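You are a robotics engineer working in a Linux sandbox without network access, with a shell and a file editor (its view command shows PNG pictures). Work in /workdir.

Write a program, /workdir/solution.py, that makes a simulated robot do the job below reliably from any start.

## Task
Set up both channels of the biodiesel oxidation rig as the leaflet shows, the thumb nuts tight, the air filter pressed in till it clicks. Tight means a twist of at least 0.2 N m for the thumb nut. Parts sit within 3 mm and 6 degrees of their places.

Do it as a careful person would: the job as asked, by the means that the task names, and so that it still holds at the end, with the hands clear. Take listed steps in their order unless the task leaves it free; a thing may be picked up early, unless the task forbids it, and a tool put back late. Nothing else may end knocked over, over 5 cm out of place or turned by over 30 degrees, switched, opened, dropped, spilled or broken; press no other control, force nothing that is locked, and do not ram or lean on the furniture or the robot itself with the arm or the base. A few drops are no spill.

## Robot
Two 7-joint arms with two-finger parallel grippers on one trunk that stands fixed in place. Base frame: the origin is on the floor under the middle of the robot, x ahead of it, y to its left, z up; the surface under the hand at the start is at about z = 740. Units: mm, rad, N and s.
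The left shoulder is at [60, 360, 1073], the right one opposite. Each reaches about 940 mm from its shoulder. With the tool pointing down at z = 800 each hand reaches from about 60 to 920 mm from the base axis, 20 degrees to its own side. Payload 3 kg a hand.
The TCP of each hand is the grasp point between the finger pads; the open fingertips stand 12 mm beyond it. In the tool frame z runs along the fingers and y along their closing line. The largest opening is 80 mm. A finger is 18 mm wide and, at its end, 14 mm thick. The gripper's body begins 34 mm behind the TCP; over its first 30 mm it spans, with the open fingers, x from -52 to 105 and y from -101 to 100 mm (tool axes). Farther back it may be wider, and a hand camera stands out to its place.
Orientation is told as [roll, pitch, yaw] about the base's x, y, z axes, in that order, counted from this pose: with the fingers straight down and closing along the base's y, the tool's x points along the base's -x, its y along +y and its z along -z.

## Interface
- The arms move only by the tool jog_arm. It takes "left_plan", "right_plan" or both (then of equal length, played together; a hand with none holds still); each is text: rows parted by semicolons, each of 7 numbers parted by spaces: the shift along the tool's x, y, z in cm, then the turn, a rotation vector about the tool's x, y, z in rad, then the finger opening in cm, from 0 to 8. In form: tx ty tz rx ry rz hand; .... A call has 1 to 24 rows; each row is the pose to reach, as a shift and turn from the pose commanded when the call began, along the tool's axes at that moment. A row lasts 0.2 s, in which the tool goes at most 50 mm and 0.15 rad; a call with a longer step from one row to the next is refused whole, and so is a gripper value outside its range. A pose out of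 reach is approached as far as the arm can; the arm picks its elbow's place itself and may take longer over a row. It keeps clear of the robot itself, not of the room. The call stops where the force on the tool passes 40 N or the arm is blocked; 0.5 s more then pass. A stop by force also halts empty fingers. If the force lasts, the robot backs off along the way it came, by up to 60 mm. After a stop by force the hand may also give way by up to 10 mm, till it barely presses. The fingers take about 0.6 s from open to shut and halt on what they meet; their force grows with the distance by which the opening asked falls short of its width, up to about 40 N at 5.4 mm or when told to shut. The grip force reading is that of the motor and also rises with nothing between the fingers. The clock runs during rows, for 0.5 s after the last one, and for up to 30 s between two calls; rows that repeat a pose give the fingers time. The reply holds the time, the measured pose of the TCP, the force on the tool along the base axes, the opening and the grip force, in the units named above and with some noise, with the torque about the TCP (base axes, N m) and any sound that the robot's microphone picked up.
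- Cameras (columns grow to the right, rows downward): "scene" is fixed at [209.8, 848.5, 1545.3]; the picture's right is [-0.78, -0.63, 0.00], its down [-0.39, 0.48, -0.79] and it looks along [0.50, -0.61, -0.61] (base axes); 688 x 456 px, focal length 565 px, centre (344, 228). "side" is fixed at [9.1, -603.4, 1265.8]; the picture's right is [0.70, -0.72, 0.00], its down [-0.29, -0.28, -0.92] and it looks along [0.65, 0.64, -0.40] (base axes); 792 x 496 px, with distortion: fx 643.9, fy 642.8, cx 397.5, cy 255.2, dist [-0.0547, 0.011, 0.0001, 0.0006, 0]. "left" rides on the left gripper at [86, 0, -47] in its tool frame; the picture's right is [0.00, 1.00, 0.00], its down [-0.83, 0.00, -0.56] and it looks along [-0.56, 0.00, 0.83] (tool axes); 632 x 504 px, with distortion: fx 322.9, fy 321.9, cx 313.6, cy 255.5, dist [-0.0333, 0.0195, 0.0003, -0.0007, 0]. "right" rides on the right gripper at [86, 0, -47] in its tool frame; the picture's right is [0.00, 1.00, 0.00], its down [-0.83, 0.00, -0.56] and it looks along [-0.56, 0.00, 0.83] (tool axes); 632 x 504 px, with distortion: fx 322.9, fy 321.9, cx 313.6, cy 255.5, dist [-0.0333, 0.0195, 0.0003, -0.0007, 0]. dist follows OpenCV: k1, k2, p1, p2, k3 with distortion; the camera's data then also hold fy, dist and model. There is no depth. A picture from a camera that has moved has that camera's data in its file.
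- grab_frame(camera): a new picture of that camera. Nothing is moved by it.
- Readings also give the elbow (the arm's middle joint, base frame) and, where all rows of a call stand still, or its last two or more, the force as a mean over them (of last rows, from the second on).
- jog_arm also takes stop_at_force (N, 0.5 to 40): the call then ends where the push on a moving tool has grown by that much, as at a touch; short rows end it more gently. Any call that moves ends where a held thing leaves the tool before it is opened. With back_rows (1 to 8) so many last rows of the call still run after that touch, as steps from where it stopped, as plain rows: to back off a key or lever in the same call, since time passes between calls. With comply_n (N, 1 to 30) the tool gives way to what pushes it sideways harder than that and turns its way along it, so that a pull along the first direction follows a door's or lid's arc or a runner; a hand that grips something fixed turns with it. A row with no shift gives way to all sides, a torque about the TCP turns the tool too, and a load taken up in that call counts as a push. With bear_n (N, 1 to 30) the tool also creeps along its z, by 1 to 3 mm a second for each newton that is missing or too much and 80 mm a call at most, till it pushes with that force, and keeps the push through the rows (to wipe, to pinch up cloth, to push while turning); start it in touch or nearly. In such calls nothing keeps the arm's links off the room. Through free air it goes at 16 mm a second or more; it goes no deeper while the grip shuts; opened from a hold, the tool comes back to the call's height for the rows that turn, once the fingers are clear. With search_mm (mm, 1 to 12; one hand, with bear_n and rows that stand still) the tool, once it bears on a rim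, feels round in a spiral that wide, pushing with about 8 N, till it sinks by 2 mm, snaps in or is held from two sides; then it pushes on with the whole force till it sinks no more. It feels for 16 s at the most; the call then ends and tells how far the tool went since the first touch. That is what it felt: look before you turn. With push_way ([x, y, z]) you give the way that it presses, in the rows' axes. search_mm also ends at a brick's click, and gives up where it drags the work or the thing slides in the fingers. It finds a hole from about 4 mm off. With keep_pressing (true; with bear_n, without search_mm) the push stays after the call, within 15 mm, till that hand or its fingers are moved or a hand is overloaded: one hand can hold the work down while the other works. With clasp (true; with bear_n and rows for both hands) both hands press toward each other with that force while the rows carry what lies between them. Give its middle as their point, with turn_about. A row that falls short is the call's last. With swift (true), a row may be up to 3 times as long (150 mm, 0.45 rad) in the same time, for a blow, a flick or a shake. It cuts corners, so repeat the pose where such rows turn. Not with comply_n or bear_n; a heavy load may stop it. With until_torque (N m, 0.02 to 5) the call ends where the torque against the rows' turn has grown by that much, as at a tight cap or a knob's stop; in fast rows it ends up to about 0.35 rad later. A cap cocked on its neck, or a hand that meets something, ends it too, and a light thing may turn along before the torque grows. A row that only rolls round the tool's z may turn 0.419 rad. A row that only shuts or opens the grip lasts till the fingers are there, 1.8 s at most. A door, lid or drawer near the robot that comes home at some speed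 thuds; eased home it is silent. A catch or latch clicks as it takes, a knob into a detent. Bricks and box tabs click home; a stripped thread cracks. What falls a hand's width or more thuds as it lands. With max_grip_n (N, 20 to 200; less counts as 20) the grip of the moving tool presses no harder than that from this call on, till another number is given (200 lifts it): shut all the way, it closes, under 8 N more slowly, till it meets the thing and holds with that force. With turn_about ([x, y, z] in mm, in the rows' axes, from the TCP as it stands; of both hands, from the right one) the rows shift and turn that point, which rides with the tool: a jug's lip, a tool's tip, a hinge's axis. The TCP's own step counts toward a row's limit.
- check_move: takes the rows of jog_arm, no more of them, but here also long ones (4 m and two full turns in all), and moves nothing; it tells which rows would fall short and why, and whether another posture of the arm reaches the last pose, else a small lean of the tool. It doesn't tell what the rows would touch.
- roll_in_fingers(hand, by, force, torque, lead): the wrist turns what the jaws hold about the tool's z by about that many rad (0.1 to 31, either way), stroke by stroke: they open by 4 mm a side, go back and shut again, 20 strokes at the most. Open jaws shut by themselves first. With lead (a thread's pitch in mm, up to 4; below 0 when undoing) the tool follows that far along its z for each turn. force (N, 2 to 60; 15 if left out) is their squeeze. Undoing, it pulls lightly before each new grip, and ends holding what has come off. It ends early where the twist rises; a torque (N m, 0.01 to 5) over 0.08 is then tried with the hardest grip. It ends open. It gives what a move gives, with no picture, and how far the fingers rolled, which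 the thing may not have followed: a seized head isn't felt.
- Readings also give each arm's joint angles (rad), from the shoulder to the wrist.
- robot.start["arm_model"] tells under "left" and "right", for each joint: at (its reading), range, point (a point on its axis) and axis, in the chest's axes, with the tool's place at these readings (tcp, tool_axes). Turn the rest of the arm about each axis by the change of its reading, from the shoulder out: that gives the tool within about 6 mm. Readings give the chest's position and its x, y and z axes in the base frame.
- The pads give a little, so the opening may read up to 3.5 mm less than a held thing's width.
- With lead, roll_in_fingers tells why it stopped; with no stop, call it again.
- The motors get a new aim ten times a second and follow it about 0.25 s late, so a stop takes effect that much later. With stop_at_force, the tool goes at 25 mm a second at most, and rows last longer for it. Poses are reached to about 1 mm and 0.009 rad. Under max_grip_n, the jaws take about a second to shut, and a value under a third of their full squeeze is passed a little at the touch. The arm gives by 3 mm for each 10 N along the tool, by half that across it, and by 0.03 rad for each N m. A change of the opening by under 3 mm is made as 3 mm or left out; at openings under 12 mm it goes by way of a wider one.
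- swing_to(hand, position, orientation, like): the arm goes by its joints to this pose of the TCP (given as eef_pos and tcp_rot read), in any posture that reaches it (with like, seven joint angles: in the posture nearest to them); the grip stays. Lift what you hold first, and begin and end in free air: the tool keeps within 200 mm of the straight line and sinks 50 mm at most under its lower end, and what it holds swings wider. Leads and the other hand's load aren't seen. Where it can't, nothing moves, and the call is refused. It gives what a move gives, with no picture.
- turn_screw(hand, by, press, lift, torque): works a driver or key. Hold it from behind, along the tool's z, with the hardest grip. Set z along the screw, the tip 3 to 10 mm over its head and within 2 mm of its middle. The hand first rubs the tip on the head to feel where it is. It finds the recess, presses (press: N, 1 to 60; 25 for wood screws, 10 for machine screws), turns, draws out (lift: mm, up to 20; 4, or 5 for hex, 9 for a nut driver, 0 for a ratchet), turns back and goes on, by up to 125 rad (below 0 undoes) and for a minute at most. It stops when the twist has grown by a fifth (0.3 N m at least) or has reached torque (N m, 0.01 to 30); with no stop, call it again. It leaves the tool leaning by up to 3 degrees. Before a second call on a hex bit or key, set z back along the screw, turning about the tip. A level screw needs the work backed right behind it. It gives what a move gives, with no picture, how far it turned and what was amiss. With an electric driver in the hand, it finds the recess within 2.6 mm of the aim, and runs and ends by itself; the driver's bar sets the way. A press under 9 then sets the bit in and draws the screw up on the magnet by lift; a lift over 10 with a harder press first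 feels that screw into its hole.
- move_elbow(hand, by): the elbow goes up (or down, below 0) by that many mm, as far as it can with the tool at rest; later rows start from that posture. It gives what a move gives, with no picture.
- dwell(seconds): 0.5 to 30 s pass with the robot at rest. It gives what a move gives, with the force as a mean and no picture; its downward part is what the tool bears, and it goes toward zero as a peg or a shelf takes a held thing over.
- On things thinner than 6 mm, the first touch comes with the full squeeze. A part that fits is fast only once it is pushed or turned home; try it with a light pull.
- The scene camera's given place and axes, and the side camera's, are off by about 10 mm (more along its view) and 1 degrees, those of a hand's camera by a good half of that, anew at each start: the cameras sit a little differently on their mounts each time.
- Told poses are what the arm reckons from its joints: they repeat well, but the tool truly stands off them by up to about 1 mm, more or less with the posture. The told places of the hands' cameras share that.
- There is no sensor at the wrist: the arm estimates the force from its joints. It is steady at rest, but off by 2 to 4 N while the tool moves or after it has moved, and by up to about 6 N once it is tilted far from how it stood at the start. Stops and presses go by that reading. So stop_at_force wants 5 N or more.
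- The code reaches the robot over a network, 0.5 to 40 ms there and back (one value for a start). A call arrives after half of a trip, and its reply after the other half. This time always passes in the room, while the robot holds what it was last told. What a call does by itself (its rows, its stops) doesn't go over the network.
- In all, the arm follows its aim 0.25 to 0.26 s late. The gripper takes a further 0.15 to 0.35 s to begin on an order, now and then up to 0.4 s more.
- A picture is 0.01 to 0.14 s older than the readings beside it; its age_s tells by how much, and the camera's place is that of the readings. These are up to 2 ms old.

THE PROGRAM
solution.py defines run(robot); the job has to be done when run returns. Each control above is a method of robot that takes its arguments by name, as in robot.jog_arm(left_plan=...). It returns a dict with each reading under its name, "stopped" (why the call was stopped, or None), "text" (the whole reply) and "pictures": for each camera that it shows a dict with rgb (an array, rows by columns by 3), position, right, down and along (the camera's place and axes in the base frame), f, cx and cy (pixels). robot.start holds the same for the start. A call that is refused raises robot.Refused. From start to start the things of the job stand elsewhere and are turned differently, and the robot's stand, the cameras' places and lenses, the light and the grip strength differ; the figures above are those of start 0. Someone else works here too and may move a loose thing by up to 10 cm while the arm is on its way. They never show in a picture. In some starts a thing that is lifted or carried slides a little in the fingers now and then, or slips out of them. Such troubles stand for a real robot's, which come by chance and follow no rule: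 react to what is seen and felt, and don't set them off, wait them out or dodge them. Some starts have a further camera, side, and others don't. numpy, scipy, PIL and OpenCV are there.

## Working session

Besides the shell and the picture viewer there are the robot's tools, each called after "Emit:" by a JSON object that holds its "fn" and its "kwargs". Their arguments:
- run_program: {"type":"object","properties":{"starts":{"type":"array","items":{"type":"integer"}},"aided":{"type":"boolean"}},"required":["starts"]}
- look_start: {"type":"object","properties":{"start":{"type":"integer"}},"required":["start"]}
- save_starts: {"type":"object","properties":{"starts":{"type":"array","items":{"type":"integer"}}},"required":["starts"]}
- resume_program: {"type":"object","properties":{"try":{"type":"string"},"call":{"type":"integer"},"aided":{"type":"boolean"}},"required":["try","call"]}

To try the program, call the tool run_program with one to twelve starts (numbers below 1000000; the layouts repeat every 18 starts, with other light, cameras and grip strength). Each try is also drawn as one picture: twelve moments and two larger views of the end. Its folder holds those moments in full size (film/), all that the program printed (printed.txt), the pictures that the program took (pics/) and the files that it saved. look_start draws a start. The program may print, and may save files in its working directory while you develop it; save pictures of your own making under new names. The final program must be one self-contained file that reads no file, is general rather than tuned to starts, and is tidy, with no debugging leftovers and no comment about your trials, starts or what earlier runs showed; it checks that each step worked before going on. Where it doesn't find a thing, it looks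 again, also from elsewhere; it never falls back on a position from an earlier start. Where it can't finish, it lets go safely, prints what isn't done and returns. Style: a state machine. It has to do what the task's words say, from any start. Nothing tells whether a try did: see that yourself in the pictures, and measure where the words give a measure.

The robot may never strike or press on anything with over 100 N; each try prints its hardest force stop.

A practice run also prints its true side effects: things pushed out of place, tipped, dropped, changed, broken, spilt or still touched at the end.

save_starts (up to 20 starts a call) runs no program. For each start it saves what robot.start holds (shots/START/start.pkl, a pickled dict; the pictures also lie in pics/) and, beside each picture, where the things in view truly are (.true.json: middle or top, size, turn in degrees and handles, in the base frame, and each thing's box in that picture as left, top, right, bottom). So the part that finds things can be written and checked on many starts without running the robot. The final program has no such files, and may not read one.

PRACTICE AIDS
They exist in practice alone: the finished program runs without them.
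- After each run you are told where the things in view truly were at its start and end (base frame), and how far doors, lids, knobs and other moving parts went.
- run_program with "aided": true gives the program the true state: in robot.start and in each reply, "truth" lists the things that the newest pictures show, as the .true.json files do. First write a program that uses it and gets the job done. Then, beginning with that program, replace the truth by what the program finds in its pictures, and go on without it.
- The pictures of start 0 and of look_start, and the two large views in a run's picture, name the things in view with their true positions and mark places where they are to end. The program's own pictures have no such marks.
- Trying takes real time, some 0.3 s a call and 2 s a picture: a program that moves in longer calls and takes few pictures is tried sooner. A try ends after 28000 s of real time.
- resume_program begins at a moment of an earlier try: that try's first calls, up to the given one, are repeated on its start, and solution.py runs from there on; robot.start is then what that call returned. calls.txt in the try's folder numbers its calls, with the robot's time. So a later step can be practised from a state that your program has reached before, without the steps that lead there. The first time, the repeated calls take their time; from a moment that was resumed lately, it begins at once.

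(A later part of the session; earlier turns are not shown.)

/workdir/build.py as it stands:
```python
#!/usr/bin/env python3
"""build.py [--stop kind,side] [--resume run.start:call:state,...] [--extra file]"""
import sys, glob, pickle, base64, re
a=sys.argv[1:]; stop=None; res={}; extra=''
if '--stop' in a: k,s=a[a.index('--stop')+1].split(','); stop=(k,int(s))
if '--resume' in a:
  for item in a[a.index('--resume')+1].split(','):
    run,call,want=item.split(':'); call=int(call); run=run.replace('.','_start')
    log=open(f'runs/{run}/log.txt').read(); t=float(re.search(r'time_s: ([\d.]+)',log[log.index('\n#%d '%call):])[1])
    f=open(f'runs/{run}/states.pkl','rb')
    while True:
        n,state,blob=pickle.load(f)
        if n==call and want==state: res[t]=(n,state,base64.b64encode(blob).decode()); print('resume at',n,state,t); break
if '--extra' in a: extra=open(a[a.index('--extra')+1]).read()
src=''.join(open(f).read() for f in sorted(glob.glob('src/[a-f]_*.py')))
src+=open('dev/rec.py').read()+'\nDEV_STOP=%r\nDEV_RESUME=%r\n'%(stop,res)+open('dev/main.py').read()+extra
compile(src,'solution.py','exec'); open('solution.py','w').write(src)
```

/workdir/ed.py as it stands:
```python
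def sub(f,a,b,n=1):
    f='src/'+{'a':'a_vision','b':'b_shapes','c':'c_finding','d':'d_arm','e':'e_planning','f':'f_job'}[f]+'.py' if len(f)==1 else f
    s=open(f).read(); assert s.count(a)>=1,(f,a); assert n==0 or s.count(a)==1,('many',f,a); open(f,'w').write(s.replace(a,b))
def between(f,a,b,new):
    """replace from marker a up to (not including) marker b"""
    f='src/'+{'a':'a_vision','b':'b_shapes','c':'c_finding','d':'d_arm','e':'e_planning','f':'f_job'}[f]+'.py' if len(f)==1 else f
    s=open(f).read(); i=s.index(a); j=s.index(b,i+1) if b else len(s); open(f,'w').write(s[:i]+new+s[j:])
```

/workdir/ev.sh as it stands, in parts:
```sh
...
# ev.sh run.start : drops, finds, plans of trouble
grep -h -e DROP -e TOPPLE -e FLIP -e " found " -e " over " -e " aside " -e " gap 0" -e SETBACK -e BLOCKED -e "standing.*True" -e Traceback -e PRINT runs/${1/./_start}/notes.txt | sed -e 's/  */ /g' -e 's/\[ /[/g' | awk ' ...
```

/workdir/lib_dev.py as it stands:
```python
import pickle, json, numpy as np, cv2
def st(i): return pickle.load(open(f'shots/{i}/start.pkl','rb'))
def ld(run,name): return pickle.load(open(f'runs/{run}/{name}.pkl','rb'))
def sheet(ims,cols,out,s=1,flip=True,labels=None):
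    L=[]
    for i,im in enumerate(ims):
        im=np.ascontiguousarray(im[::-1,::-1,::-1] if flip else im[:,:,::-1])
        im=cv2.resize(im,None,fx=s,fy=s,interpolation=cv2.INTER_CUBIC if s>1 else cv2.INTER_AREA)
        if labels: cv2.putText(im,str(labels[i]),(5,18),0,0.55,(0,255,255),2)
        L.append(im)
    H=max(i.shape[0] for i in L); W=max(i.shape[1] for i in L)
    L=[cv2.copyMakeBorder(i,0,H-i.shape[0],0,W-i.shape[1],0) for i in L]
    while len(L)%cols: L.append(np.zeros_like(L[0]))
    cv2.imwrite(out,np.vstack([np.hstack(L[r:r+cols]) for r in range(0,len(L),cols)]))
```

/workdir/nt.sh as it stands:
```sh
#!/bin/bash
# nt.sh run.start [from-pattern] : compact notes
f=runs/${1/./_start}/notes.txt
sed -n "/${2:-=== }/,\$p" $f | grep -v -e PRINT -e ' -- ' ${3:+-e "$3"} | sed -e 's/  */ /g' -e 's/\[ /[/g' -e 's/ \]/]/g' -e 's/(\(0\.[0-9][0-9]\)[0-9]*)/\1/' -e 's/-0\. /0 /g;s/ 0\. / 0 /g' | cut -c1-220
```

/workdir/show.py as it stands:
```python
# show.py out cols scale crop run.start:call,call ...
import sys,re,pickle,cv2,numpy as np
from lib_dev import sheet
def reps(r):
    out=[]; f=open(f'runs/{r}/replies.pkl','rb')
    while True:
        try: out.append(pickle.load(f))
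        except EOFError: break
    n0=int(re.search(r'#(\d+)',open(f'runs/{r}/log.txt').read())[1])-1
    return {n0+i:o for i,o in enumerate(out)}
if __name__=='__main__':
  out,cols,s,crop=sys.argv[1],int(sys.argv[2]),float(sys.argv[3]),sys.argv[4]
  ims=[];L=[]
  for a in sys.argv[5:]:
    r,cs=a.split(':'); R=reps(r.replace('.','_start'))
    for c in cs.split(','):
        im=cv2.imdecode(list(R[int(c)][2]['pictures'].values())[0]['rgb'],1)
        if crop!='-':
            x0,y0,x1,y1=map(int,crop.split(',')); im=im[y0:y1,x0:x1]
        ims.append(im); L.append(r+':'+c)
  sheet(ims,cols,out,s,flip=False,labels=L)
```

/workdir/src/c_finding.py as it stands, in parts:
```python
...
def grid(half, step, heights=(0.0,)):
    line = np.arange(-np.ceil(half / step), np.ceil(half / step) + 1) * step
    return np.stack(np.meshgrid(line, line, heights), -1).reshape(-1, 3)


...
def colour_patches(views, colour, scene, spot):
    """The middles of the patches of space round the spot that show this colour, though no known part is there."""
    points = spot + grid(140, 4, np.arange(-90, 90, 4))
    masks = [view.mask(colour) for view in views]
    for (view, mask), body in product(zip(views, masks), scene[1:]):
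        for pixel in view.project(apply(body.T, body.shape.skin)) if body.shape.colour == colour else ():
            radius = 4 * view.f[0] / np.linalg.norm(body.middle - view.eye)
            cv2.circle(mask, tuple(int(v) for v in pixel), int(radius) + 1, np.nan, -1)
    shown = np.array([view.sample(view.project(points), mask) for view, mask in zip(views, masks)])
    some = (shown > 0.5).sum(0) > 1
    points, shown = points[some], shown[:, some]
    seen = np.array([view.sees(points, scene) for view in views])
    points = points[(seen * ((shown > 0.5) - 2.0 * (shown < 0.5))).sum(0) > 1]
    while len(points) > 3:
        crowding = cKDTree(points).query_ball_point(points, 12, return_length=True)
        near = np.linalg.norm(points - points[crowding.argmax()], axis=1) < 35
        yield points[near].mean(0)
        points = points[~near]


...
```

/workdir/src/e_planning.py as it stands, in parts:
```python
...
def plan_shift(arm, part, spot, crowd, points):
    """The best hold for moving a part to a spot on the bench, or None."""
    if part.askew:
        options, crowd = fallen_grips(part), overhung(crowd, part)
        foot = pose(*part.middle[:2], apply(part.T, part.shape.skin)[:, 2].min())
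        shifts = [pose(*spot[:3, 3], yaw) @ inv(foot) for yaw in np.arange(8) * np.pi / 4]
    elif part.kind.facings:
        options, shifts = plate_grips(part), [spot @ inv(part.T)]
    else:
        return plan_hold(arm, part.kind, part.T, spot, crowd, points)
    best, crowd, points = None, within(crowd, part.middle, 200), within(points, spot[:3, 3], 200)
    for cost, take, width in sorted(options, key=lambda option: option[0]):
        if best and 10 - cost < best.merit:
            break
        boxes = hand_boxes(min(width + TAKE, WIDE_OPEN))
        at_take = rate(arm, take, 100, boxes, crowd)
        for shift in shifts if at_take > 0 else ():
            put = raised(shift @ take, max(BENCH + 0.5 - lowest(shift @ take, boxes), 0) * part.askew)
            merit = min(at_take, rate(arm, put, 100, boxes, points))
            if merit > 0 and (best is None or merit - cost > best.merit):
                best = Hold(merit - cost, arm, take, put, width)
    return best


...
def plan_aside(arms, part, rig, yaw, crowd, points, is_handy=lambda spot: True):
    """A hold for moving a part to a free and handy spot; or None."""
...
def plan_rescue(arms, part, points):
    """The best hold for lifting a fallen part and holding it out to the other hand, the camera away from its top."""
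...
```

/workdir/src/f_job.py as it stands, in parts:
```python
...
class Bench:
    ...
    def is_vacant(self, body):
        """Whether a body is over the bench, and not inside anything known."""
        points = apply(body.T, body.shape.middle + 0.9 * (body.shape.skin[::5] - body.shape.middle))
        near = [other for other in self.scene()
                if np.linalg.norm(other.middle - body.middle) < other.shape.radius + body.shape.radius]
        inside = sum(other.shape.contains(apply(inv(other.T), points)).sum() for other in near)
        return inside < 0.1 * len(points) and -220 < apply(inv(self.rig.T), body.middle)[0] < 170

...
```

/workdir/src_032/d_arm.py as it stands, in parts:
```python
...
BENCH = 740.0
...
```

Emit:
{"fn": "run_program", "kwargs": {"starts": [8,9,10,11]}}

```text
start 8: the program ran to its end; ended at 1233 s after 506 calls; force stops 0; side effects: none; picture: runs/037_start8/film.png
truly, at the start (base frame, mm): heat sleeve middle [662.0, 283.0, 769.0], turned -84.0 degrees; reaction tube middle [775.0, 407.0, 806.0], turned -90.0 degrees; measuring cup middle [573.0, 399.0, 775.0], turned -94.0 degrees; cup cover middle [573.0, 296.0, 752.0], turned -97.0 degrees; tube head middle [591.0, 185.0, 747.0], turned 107.0 degrees; air lance middle [780.0, 300.0, 817.0], turned 0.0 degrees; electrode middle [757.0, -160.0, 788.0], turned -90.0 degrees; vapour bridge middle [807.0, -190.0, 796.0], turned -90.0 degrees; heat sleeve middle [667.0, -194.0, 769.0], turned -105.0 degrees; reaction tube middle [775.0, 347.0, 806.0], turned -90.0 degrees; measuring cup middle [663.0, -295.0, 775.0], turned -63.0 degrees; cup cover middle [584.0, -197.0, 752.0], turned 106.0 degrees; tube head middle [554.0, -49.0, 747.0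], turned -91.0 degrees; air lance middle [780.0, 258.0, 817.0], turned 0.0 degrees; electrode middle [757.0, -210.0, 788.0], turned -90.0 degrees; vapour bridge middle [807.0, -290.0, 796.0], turned -90.0 degrees
truly, at the end (base frame, mm): heat sleeve middle [725.0, 92.0, 779.0], turned -142.0 degrees; reaction tube middle [725.0, 92.0, 813.0], turned -158.0 degrees; measuring cup middle [726.0, 167.0, 830.0], turned -151.0 degrees; cup cover middle [725.0, 156.0, 870.0], turned -90.0 degrees; tube head middle [724.0, 105.0, 874.0], turned 90.0 degrees; air lance middle [751.0, 15.0, 850.0], turned 0.0 degrees; electrode middle [757.0, -160.0, 788.0], turned -90.0 degrees; vapour bridge middle [807.0, -190.0, 796.0], turned -90.0 degrees; heat sleeve middle [725.0, 8.0, 779.0], turned -58.0 degrees; reaction tube middle [725.0, 8.0, 813.0], turned -74.0 degrees; measuring cup middle [725.0, -67.0, 830.0], turned -18.0 degrees; cup cover middle [725.0, -56.0, 870.0], turned 90.0 degrees; tube head middle [725.0, -4.0, 874.0], turned -91.0 degrees; air lance middle [1043.0, 20.0, 745.0], turned -74.0 degrees; electrode middle [757.0, -210.0, 788.0], turned -90.0 degrees; vapour bridge middle [807.0, -290.0, 796.0], turned -90.0 degrees
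Not done: the air lance of channel A
Not done: the electrode of channel A

start 9: the program ran to its end; ended at 761 s after 394 calls; force stops 0; side effects: none; picture: runs/037_start9/film.png
truly, at the start (base frame, mm): heat sleeve middle [665.0, 265.0, 769.0], turned -107.0 degrees; reaction tube middle [775.0, 407.0, 806.0], turned -90.0 degrees; measuring cup middle [639.0, 414.0, 775.0], turned -73.0 degrees; cup cover middle [574.0, 309.0, 752.0], turned -84.0 degrees; tube head middle [589.0, 204.0, 747.0], turned 88.0 degrees; air lance middle [780.0, 300.0, 817.0], turned 0.0 degrees; electrode middle [757.0, -160.0, 788.0], turned -90.0 degrees; vapour bridge middle [807.0, -190.0, 796.0], turned -90.0 degrees; heat sleeve middle [681.0, -177.0, 769.0], turned -94.0 degrees; reaction tube middle [775.0, 347.0, 806.0], turned -90.0 degrees; measuring cup middle [675.0, -298.0, 775.0], turned -93.0 degrees; cup cover middle [589.0, -236.0, 752.0], turned 127.0 degrees; tube head middle [571.0, -122.0, 747.0], turned -109.0 degrees; air lance middle [780.0, 258.0, 817.0], turned 0.0 degrees; electrode middle [757.0, -210.0, 788.0], turned -90.0 degrees; vapour bridge middle [807.0, -290.0, 796.0], turned -90.0 degrees
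truly, at the end (base frame, mm): heat sleeve middle [725.0, 92.0, 779.0], turned -159.0 degrees; reaction tube middle [725.0, 92.0, 813.0], turned -158.0 degrees; measuring cup middle [726.0, 167.0, 830.0], turned -123.0 degrees; cup cover middle [726.0, 156.0, 870.0], turned -91.0 degrees; tube head middle [725.0, 104.0, 874.0], turned 91.0 degrees; air lance middle [751.0, 85.0, 850.0], turned 0.0 degrees; electrode middle [726.0, 175.0, 857.0], turned 58.0 degrees; vapour bridge middle [726.0, 127.0, 895.0], turned 90.0 degrees; heat sleeve middle [725.0, 7.0, 779.0], turned -50.0 degrees; reaction tube middle [725.0, 7.0, 813.0], turned -74.0 degrees; measuring cup middle [725.0, -67.0, 830.0], turned -46.0 degrees; cup cover middle [725.0, -56.0, 870.0], turned 91.0 degrees; tube head middle [725.0, -5.0, 874.0], turned -90.0 degrees; air lance middle [750.0, 15.0, 850.0], turned 0.0 degrees; electrode middle [726.0, -75.0, 857.0], turned 53.0 degrees; vapour bridge middle [807.0, -290.0, 796.0], turned -90.0 degrees

start 10: the program ran to its end; ended at 1183 s after 523 calls; force stops 0; side effects: none; picture: runs/037_start10/film.png
truly, at the start (base frame, mm): heat sleeve middle [685.0, 245.0, 769.0], turned -84.0 degrees; reaction tube middle [775.0, 407.0, 806.0], turned -90.0 degrees; measuring cup middle [610.0, 408.0, 775.0], turned -110.0 degrees; cup cover middle [565.0, 309.0, 752.0], turned -102.0 degrees; tube head middle [576.0, 203.0, 747.0], turned 80.0 degrees; air lance middle [780.0, 300.0, 817.0], turned 0.0 degrees; electrode middle [757.0, -160.0, 788.0], turned -90.0 degrees; vapour bridge middle [807.0, -190.0, 796.0], turned -90.0 degrees; heat sleeve middle [698.0, -160.0, 769.0], turned -107.0 degrees; reaction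 tube middle [775.0, 347.0, 806.0], turned -90.0 degrees; measuring cup middle [675.0, -308.0, 775.0], turned -116.0 degrees; cup cover middle [588.0, -196.0, 752.0], turned 89.0 degrees; tube head middle [593.0, -63.0, 747.0], turned -92.0 degrees; air lance middle [780.0, 258.0, 817.0], turned 0.0 degrees; electrode middle [757.0, -210.0, 788.0], turned -90.0 degrees; vapour bridge middle [807.0, -290.0, 796.0], turned -90.0 degrees
truly, at the end (base frame, mm): heat sleeve middle [725.0, 91.0, 779.0], turned 158.0 degrees; reaction tube middle [725.0, 92.0, 813.0], turned -158.0 degrees; measuring cup middle [725.0, 167.0, 830.0], turned -168.0 degrees; cup cover middle [725.0, 156.0, 870.0], turned -90.0 degrees; tube head middle [725.0, 104.0, 874.0], turned 90.0 degrees; air lance middle [750.0, 85.0, 850.0], turned 1.0 degrees; electrode middle [725.0, 176.0, 857.0], turned -68.0 degrees; vapour bridge middle [646.0, 58.0, 768.0], turned 114.0 degrees; heat sleeve middle [725.0, 8.0, 779.0], turned -62.0 degrees; reaction tube middle [724.0, 8.0, 813.0], turned -76.0 degrees; measuring cup middle [724.0, -67.0, 830.0], turned -68.0 degrees; cup cover middle [724.0, -56.0, 870.0], turned 89.0 degrees; tube head middle [725.0, -5.0, 874.0], turned -90.0 degrees; air lance middle [750.0, 15.0, 850.0], turned 0.0 degrees; electrode middle [724.0, -76.0, 857.0], turned -2.0 degrees; vapour bridge middle [807.0, -290.0, 796.0], turned -90.0 degrees
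Not done: the vapour bridge of channel A
Not done: the vapour bridge of channel B

start 11: the program ran to its end; ended at 1118 s after 419 calls; force stops 0; side effects: ox cup0 on the floor; picture: runs/037_start11/film.png
truly, at the start (base frame, mm): heat sleeve middle [674.0, 296.0, 769.0], turned -72.0 degrees; reaction tube middle [775.0, 407.0, 806.0], turned -90.0 degrees; measuring cup middle [591.0, 402.0, 775.0], turned -66.0 degrees; cup cover middle [587.0, 307.0, 752.0], turned -101.0 degrees; tube head middle [556.0, 149.0, 747.0], turned 91.0 degrees; air lance middle [780.0, 300.0, 817.0], turned 0.0 degrees; electrode middle [757.0, -160.0, 788.0], turned -90.0 degrees; vapour bridge middle [807.0, -190.0, 796.0], turned -90.0 degrees; heat sleeve middle [678.0, -156.0, 769.0], turned -106.0 degrees; reaction tube middle [775.0, 347.0, 806.0], turned -90.0 degrees; measuring cup middle [607.0, -321.0, 775.0], turned -74.0 degrees; cup cover middle [601.0, -186.0, 752.0], turned 81.0 degrees; tube head middle [562.0, -84.0, 747.0], turned -67.0 degrees; air lance middle [780.0, 258.0, 817.0], turned 0.0 degrees; electrode middle [757.0, -210.0, 788.0], turned -90.0 degrees; vapour bridge middle [807.0, -290.0, 796.0], turned -90.0 degrees
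truly, at the end (base frame, mm): heat sleeve middle [725.0, 92.0, 779.0], turned -129.0 degrees; reaction tube middle [725.0, 91.0, 813.0], turned -157.0 degrees; measuring cup middle [734.0, 324.0, 25.0], turned 31.0 degrees; cup cover middle [726.0, 155.0, 866.0], turned -91.0 degrees; tube head middle [556.0, 149.0, 747.0], turned 91.0 degrees; air lance middle [780.0, 300.0, 817.0], turned 0.0 degrees; electrode middle [757.0, -160.0, 788.0], turned -90.0 degrees; vapour bridge middle [807.0, -190.0, 796.0], turned -90.0 degrees; heat sleeve middle [725.0, 8.0, 779.0], turned -64.0 degrees; reaction tube middle [724.0, 7.0, 813.0], turned -75.0 degrees; measuring cup middle [725.0, -67.0, 830.0], turned -30.0 degrees; cup cover middle [725.0, -57.0, 870.0], turned 90.0 degrees; tube head middle [562.0, -84.0, 747.0], turned -67.0 degrees; air lance middle [780.0, 258.0, 817.0], turned 0.0 degrees; electrode middle [757.0, -210.0, 788.0], turned -90.0 degrees; vapour bridge middle [807.0, -290.0, 796.0], turned -90.0 degrees
Not done: the cup cover of channel A
Not done: the tube head of channel A
```

```bash
cd /workdir; for s in 8 9 10 11; do echo "## $s"; grep -E "DROP|found|plan .* (aside|over)|stuck|BLOCKED|Error|pulled" runs/037_start$s/notes.txt | sed -e 's/  */ /g' | cut -c1-130 | head -24; done
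```

```text
## 8
 173 plan head left aside 9.43 [591.31 185.36 756.78] 0.27 [605.12 292.65 756.78] -0.02 0.00
 197 found head [616.84 314.17 747.5 ] 0.00 evidence 15.88
 242 DROP lance [ -1.06 -35.37 160.39]
## 9
 177 plan head left aside 9.54 [589.78 205. 756.96] -0.07 [606.02 292.87 756.96] -0.02 0.00
 262 DROP electrode [ 0.16 125.81 202.19]
 271 found electrode [724.39 176.18 856.89] 0.01 evidence 11.76
 289 DROP electrode [ 5.93 -147.64 157.21]
 297 found electrode [ 763.73 -237.01 790.08] 1.56 evidence 10.32
 297 plan electrode right over 1.45 [ 764.6 -240.91 796.13] -1.37 [ 764.6 -240.91 796.13] -1.37 0.01
 335 DROP bridge [ 42.24 -85.56 195.51]
 343 found bridge [787.49 -31.19 800.47] 1.53 evidence 13.18
 343 plan bridge right aside -4.38 [812.87 -50.13 803.07] 0.46 [ 590.31 -198.47 776.89] 0.46 0.70
 356 plan bridge left over 9.48 [ 573.69 -172.81 771.63] -2.52 [ 573.69 -172.81 771.63] -2.52 0.00
 366 found bridge [ 574.6 -174.87 745.39] 1.53 evidence 15.60
 366 plan bridge left over 3.69 [ 563.67 -146.91 752.65] -2.40 [ 563.67 -146.91 752.65] -2.40 0.00
## 10
 130 found cup [658.5 424.3 775.05] 0.00 evidence 17.11
 195 plan head left aside 9.58 [576.24 203.54 757. ] -0.19 [605.78 292.26 757. ] -0.02 0.00
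 224 plan head right aside 9.60 [592.97 -63.61 757. ] -0.04 [ 604.4 -192.74 757. ] -0.02 0.00
 302 DROP electrode [ -1.18 -125.96 151.72]
 310 found electrode [723.57 -76.59 856.78] 0.01 evidence 13.25
 328 DROP bridge [ 12.75 30.8 195.75]
 350 found bridge [641.42 61.27 766.93] 2.89 evidence 7.89
 350 plan bridge left aside 4.42 [629.82 83.39 779.65] -0.50 [554.15 301.98 782.74] -0.50 0.15
 373 found bridge [643.29 63.36 768.28] 2.96 evidence 7.78
 373 plan bridge left aside 6.08 [629.34 88.12 777.91] 0.58 [551.8 304.64 778.42] 0.58 0.23
 382 found bridge [644.26 63.06 767.02] 2.99 evidence 7.21
 382 plan bridge left over 3.93 [627.63 85.76 777.46] -2.45 [627.63 85.76 777.46] -2.45 0.25
 396 plan bridge left over 5.46 [626.35 84.26 779.29] -2.49 [626.35 84.26 779.29] -2.49 0.28
 411 plan bridge left over 6.23 [626.66 83.76 779.2 ] -2.51 [626.66 83.76 779.2 ] -2.51 0.31
 426 plan bridge left over 6.45 [627.49 84.31 777.79] -2.51 [627.49 84.31 777.79] -2.51 0.32
 441 plan bridge left over 6.30 [628.39 83.63 778. ] -2.51 [628.39 83.63 778. ] -2.51 0.33
 456 plan bridge left over 6.29 [628.73 82.82 779.51] -2.53 [628.73 82.82 779.51] -2.53 0.33
 459 plan bridge left over 3.38 [632.07 84.63 779.46] -2.54 [632.07 84.63 779.46] -2.54 0.34
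 473 plan bridge left over 3.97 [632.26 83.91 779.38] -2.54 [632.26 83.91 779.38] -2.54 0.35
 488 plan bridge left over 2.97 [633.81 83.86 780.77] -2.53 [633.81 83.86 780.77] -2.53 0.36
 503 plan bridge left over 3.58 [634.28 83.98 780.73] -2.53 [634.28 83.98 780.73] -2.53 0.37
 518 plan bridge left over 3.27 [634.03 83.25 780.81] -2.53 [634.03 83.25 780.81] -2.53 0.37
## 11
 172 DROP cover [ 0.46 117.19 161.41]
 180 found cover [726.15 154.7 880.47] 0.48 evidence 17.62
 233 found cover [725.57 156.19 866.03] 0.11 evidence 14.07
 242 found cover [725.59 156.18 865.92] 0.11 evidence 13.70
 271 found cover [725.59 156.13 865.9 ] 0.11 evidence 14.38
 293 found cover [725.8 156.82 865.9 ] 0.05 evidence 8.74
 302 found cover [725.71 156.73 866.03] 0.05 evidence 8.61
```

```bash
cd /workdir && ./nt.sh 037.11 "172 DROP" | grep -v -e " look " -e refit -e " try " -e "review" -e patches | cut -c1-190 | sed -n 1,48p; python3 show.py v/a.png 3 0.7 - 037.11:176,178,182,186
```

```text
 172 DROP cover [0.46 117.19 161.41]
 174 SETBACK 1 recover
 174 SETBACK 2 search
 180 search ['cover'] [725.69 156.25 824.75] 3
 [739.24 157.99 850.8]]
 180 found cover [726.15 154.7 880.47] 0.48 evidence 17.62
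=== [('cover', 1)] call 180 t=315
 180 plan cover left seat 5.84 [725.69 166.78 880.63] 1.67 [725.16 166.98 874.25] 1.69 0.00
 183 located 0.93 [0.19 0.21 -0.18 13.5 -2.28 -0.84]
 185 down True [-0.25 0.13 0.34 0 0 -0.]
 186 gap 54.80 [-3.9 1.6 1.3]
 187 gripped [0.87] [191.] [0.05 0.19 0.24 -3.41 8.72 -7.51] [0.74 -0.8 -0.13]
 190 in hand 0.83 0.78 [0.25 0.04 0.1 0.55 -4.44 -2.29] [0.08 0.05 0.24 0.26 -8.79 -2.68] 
 191 hover [0.29 0.37 30.84]
 193 lowered True [0.09 0.07 11.64] [0.1 -0.3 0.9]
 194 in hand 0.64 0.86 [-0.23 0.17 0.07 0.17 9.08 1.83] [0.09 0.12 -0.27 0.36 38.1 -2.79] SLID
 195 searched [1.43 -0.29 11.54] [-2.5 0.4 3.4] stopped in row 2 (left hand): it sank and bears again, or is held from two sides; the commanded pose is now the measured one
 196 in hand 0.71 0.74 [-0.08 0.31 -0.46 -0.55 -11.52 6.63] [0.08 0.29 -0.38 0.28 -27.13 22.39] 
 197 SETBACK 3 carry
 199 in hand 0.77 0.76 [0.3 0.18 -0.05 0.02 -8.45 4.15] [0.09 0.13 0.14 0.07 -17.04 9.09] 
 200 hover [0.15 0.28 31.29]
 202 lowered True [0.35 -0.38 14.7] [-0.3 -0.4 0.9]
 203 in hand 0.75 0.75 [0.13 0.08 -0.03 0.39 -3.92 1.47] [0.04 0.06 0.04 0.33 -7.67 3.18] 
 204 searched [0.98 -0.4 13.92] [-6.7 7.6 7.2] None
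 205 in hand 0.76 0.77 [0.2 0.01 -0.09 0.83 -7.09 -1.04] [0.07 0.01 0.04 0.5 -13.65 0.26] 
 206 SETBACK 4 put_back
=== [('cover', 1)] call 211 t=430
 211 plan cover left seat 6.72 [605.36 310.14 756.25] 3.14 [725.16 166.98 874.25] 1.57 0.00
 214 located 0.87 [1.21 0.19 0 0. 0 2.97]
 216 down True [-0.67 -0.07 0.55 0 0 0.]
 217 gap 53.10 [-0.6 -0.2 1.]
 218 gripped [0.9] [183.] [-0.06 -0.03 -0.01 0 0. -1.75] [0.56 0.17 -0.74]
 221 in hand 0.92 0.93 [-0.11 0 0.04 0.31 1.57 -0.52] [-0.08 0.01 0.02 0.37 2.35 -0.9] 
 222 hover [0.27 -0.02 30.69]
 224 lowered False [0.59 -0.46 -2.81] [-1.4 -1.2 4.]
 227 check 0.35 208.00 [0.2 -0.34 1.61 -0.8 -2.82 12.09]
 227 SETBACK 5 search
 233 search ['cover'] [724.94 155.81 824.75] 3
 233 found cover [725.57 156.19 866.03] 0.11 evidence 14.07
=== [('cover', 1)] call 233 t=470
 233 plan cover left seat 6.72 [725.3 167.66 869.82] 1.59 [725.16 166.98 874.25] 1.57 0.00
 236 located 0.58 [2.91 0.07 -0.38 -10.64 -5.82 -24.89]
 236 SETBACK 6 search
 242 search ['cover'] [725.57 156.19 824.75] 3
 242 found cover [725.59 156.18 865.92] 0.11 evidence 13.70
=== [('cover', 1)] call 242 t=498
 242 plan cover left seat 6.72 [725.34 167.66 869.68] 1.59 [725.16 166.98 874.25] 1.57 0.00
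 245 located 0.91 [1.45 0.11 -0.8 -5.27 -56.35 -23.66]Traceback (most recent call last):
  File "/workdir/show.py", line 17, in <module>
    im=cv2.imdecode(list(R[int(c)][2]['pictures'].values())[0]['rgb'],1)
                    ~~~~~~~~~~~~~~~~~~~~~~~~~~~~~~~~~~~~~~~^^^
IndexError: list index out of range
```

```bash
cd /workdir && grep -n -E "^#(18[0-9]|19[0-9]|20[0-9]|21[0-3]) " runs/037_start11/log.txt | grep grab | cut -c1-40 | tr '\n' ' '; awk '/^#18[5-9] |^#19[0-9] |^#20[0-9] |^#21[01] /{c=$1} /heard|sound/{if(c)print c,$0} /^#212 /{c=""}' runs/037_start11/log.txt | cut -c1-200 | head; python3 show.py v/a.png 4 0.62 - 037.11:180,187,190,194,196,199,205,214
```

```text
3131:#180 grab_frame {'camera': 'left'} 3181:#183 grab_frame {'camera': 'left'} 3256:#187 grab_frame {'camera': 'left'} 3306:#190 grab_frame {'camera': 'left'} 3380:#194 grab_frame {'camera': 'left'} 3411:#196 grab_frame {'camera': 'left'} 3461:#199 grab_frame {'camera': 'left'} 3535:#203 grab_frame {'camera': 'left'} 3565:#205 grab_frame {'camera': 'left'} #207 heard: thud
#207 STOPPED=None KEYS=["left joints allow a turn about the tool's z of", 'heard']
```

View /workdir/v/a.png

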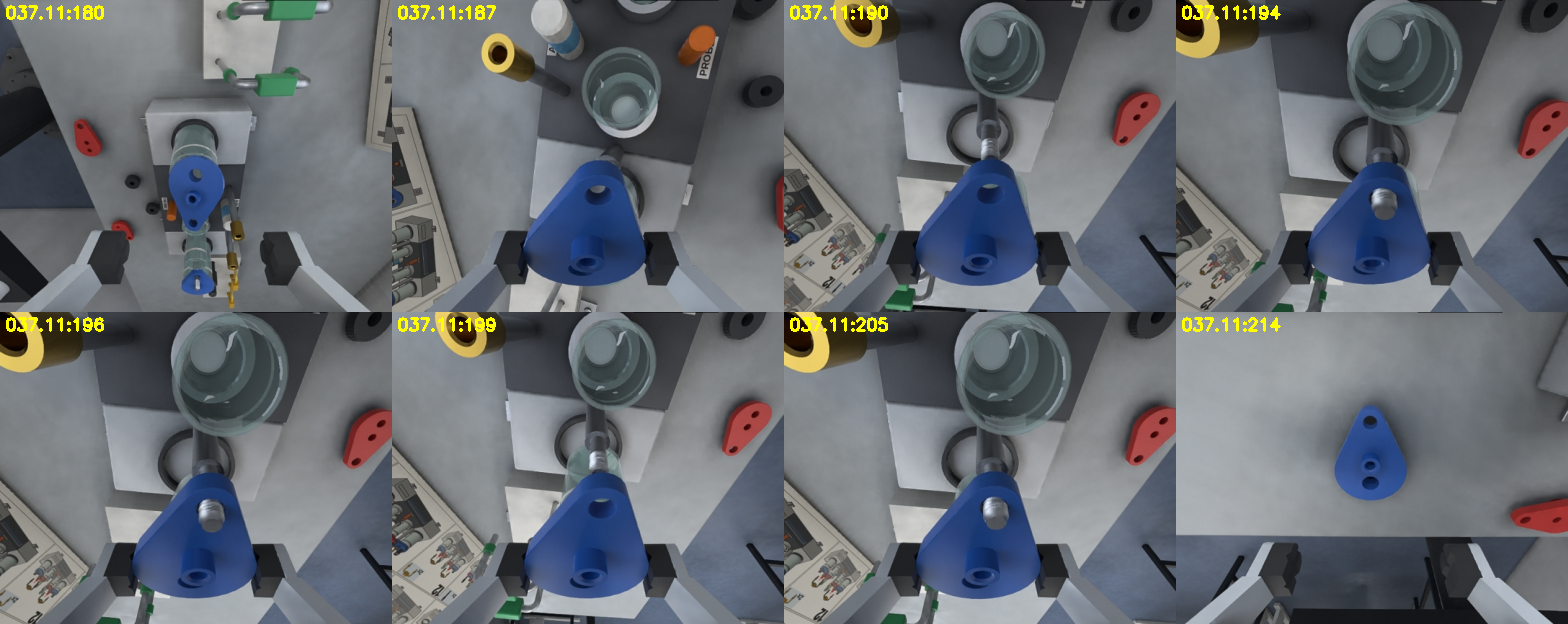

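```bash
cd /workdir && ./nt.sh 037.10 "328 DROP" | grep -v -e " look " -e refit -e "review" -e patches | cut -c1-190 | sed -n 1,62p; grep -E "^#(3[3-9][0-9]) " runs/037_start10/log.txt | grep grab | cut -d' ' -f1 | tr '\n' ' '
```

```text
 328 DROP bridge [12.75 30.8 195.75]
 330 SETBACK 1 recover
 330 SETBACK 2 search
 337 search ['bridge'] [736.47 80.24 825.] 3
 [627.57 85.66 778.87]]
 337 try bridge 0.59 6.17 [645.73 53.85 729.25] 0.41
 337 try bridge 0.57 5.22 [644.7 58.07 726.42] 0.17
 337 try bridge 0.57 5.98 [643.97 57.12 726.48] 0.18
 343 search ['bridge'] [765.31 124.3 825.] 3
 [656.28 40.19 783.46]]
 343 try bridge 0.61 4.38 [648.59 52.07 730.37] 0.46
 343 try bridge 0.59 4.84 [649.86 43.64 732.49] 0.77
 343 try bridge 0.59 5.03 [644.39 57.45 726.73] 0.16
 350 search ['bridge'] [764.88 -25.7 825.] 3
 [627.27 85.78 779.52]]
 350 try bridge 0.63 7.89 [641.42 61.27 766.93] 2.89
 350 try bridge 0.54 5.36 [633.34 77.04 749.13] 1.38
 350 try bridge 0.52 5.60 [634.51 79.63 737.97] 1.34
 350 found bridge [641.42 61.27 766.93] 2.89 evidence 7.89
=== [('bridge', 1)] call 350 t=705
 350 plan bridge left aside 4.42 [629.82 83.39 779.65] -0.50 [554.15 301.98 782.74] -0.50 0.15
 354 located 0.38 [5.99 -1.39 1.53 18.67 -0.33 -28.95]
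 354 SETBACK 3 search
 360 search ['bridge'] [641.42 61.27 765.] 3
 [675.37 67.15 696.84]]
 360 try bridge 0.57 4.57 [676.91 50.69 688.51] 0.75
 360 try bridge 0.55 6.15 [666.54 54.75 718.82] 2.19
 360 try bridge 0.52 6.57 [644.29 63.09 767.8] 2.93
 366 search ['bridge'] [605.31 124.76 765.] 3
 [682.66 48.86 700.3]]
 366 try bridge 0.55 4.74 [681.07 29.3 705.98] 1.04
 366 try bridge 0.54 4.89 [676.91 36.86 709.1] 0.74
 366 try bridge 0.53 4.72 [673.4 42.42 713.89] 1.97
 373 search ['bridge'] [604.88 -25.24 765.] 3
 [683.81 94.42 694.78]]
 373 try bridge 0.56 7.78 [643.29 63.36 768.28] 2.96
 373 try bridge 0.55 7.58 [643.01 63.22 768.62] 2.97
 373 try bridge 0.53 5.69 [655.86 68.68 726.45] 0.74
 373 found bridge [643.29 63.36 768.28] 2.96 evidence 7.78
=== [('bridge', 1)] call 373 t=836
 373 plan bridge left aside 6.08 [629.34 88.12 777.91] 0.58 [551.8 304.64 778.42] 0.58 0.23
 376 located 0.48 [0.97 2.06 0.38 1.3 -24.75 15.04]
 376 SETBACK 4 search
 382 search ['bridge'] [643.29 63.36 765.] 3
 [676.54 66.39 694.81]]
 382 try bridge 0.57 4.34 [671.97 50.41 708.69] 0.71
 382 try bridge 0.56 7.21 [644.26 63.06 767.02] 2.99
 382 try bridge 0.52 3.24 [672.21 51.5 703.99] 0.76
 382 found bridge [644.26 63.06 767.02] 2.99 evidence 7.21
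=== [('bridge', 1)] call 382 t=882
 382 plan bridge left over 3.93 [627.63 85.76 777.46] -2.45 [627.63 85.76 777.46] -2.45 0.25
 384 located 0.55 [0.12 -2.48 0.31 -22.23 13.04 39.83]
 386 down True [-0.28 0.43 -0.02 0 0 -0.]
 387 gap 8.80 [-2.3 1.4 2.3]
 388 gripped [0.48] [94.] [-0.01 -0.87 0.16 6.97 -0.96 5.93] [-13. 27.93 31.67]
 391 in hand 0.40 0.40 [0. -0.01 -0.05 -0.08 0.58 -1.16] [0.01 0 -0.07 -0.09 0.89 -1.18] 
 391 SETBACK 5 put_back
=== [('bridge', 1)] call 396 t=940
 396 plan bridge left over 5.46 [626.35 84.26 779.29] -2.49 [626.35 84.26 779.29] -2.49 0.28
 399 located 0.64 [-0.15 -0.82 0 -31.58 -3.32 24.94]
 401 down True [-0.15 -0.24 0.57 0 0 0.]
 402 gap 8.50 [-1.2 1. 1.]
#333 #335 #337 #339 #341 #343 #346 #348 #350 #354 #356 #358 #360 #362 #364 #366 #369 #371 #373 #376 #378 #380 #382 #384 #388 #391 #399 
```

```bash
cd /workdir && python3 show.py v/a.png 3 0.7 - 037.10:356,358,360,384,388,391
```

```text
(no output)
```

View /workdir/v/a.png

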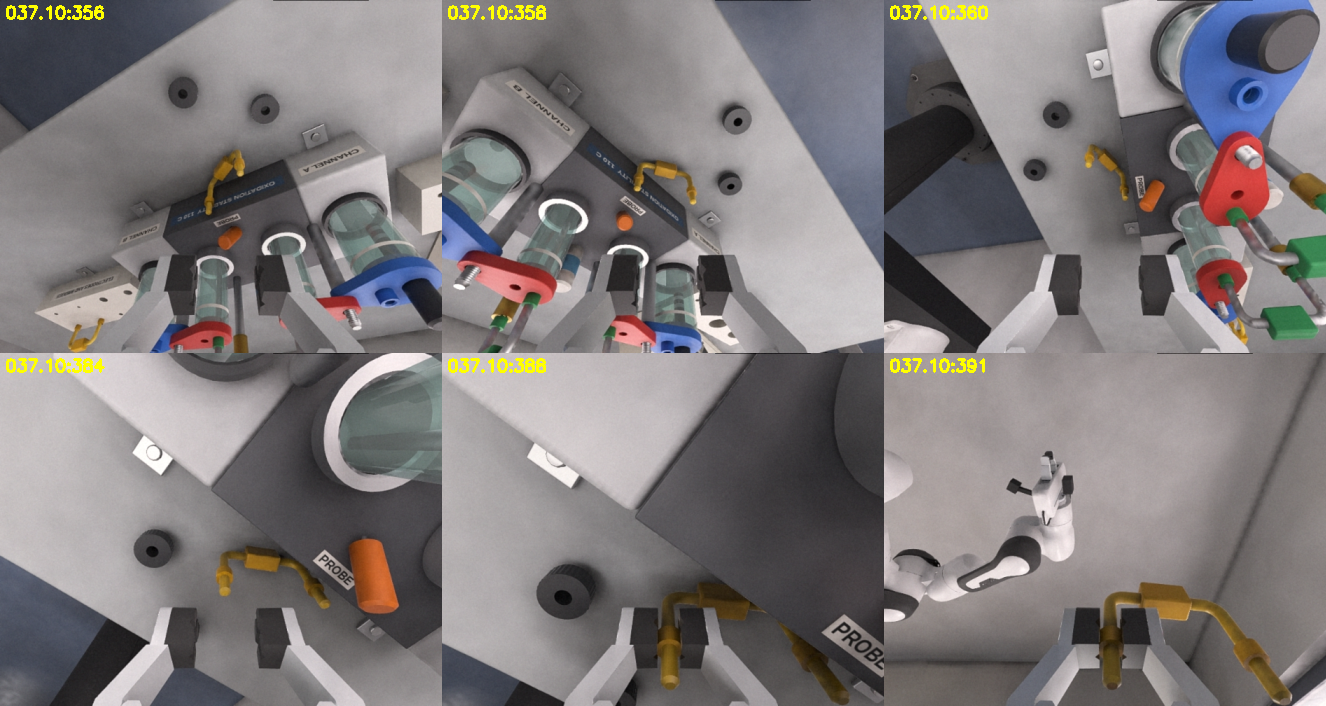

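```bash
cd /workdir && python3 - <<'EOF'
from ed import *
sub('f','''        if part.askew:
            return hold or plan_rescue(arms, part, crowd) or plan_aside(arms, part, rig, 0, crowd, points)
''','''        if part.askew and self.setbacks % 4 == 1:    # where rescues fail, it may do better elsewhere
            hold = hold or plan_aside(arms, part, rig, 0, crowd, points)
        if part.askew:
            return hold or plan_rescue(arms, part, crowd) or plan_aside(arms, part, rig, 0, crowd, points)
''')
sub('f','''        return inside < 0.1 * len(points) and -220''','''        inside += (points[:, 2] < BENCH - 3).sum()
        return inside < 0.1 * len(points) and -220''')
sub('c','''    points = spot + grid(140, 4, np.arange(-90, 90, 4))
''','''    points = spot + grid(140, 4, np.arange(BENCH - spot[2] + 2, 90, 4))
''')
EOF
python3 build.py; cp -r src src_037
```

```text
(no output)
```

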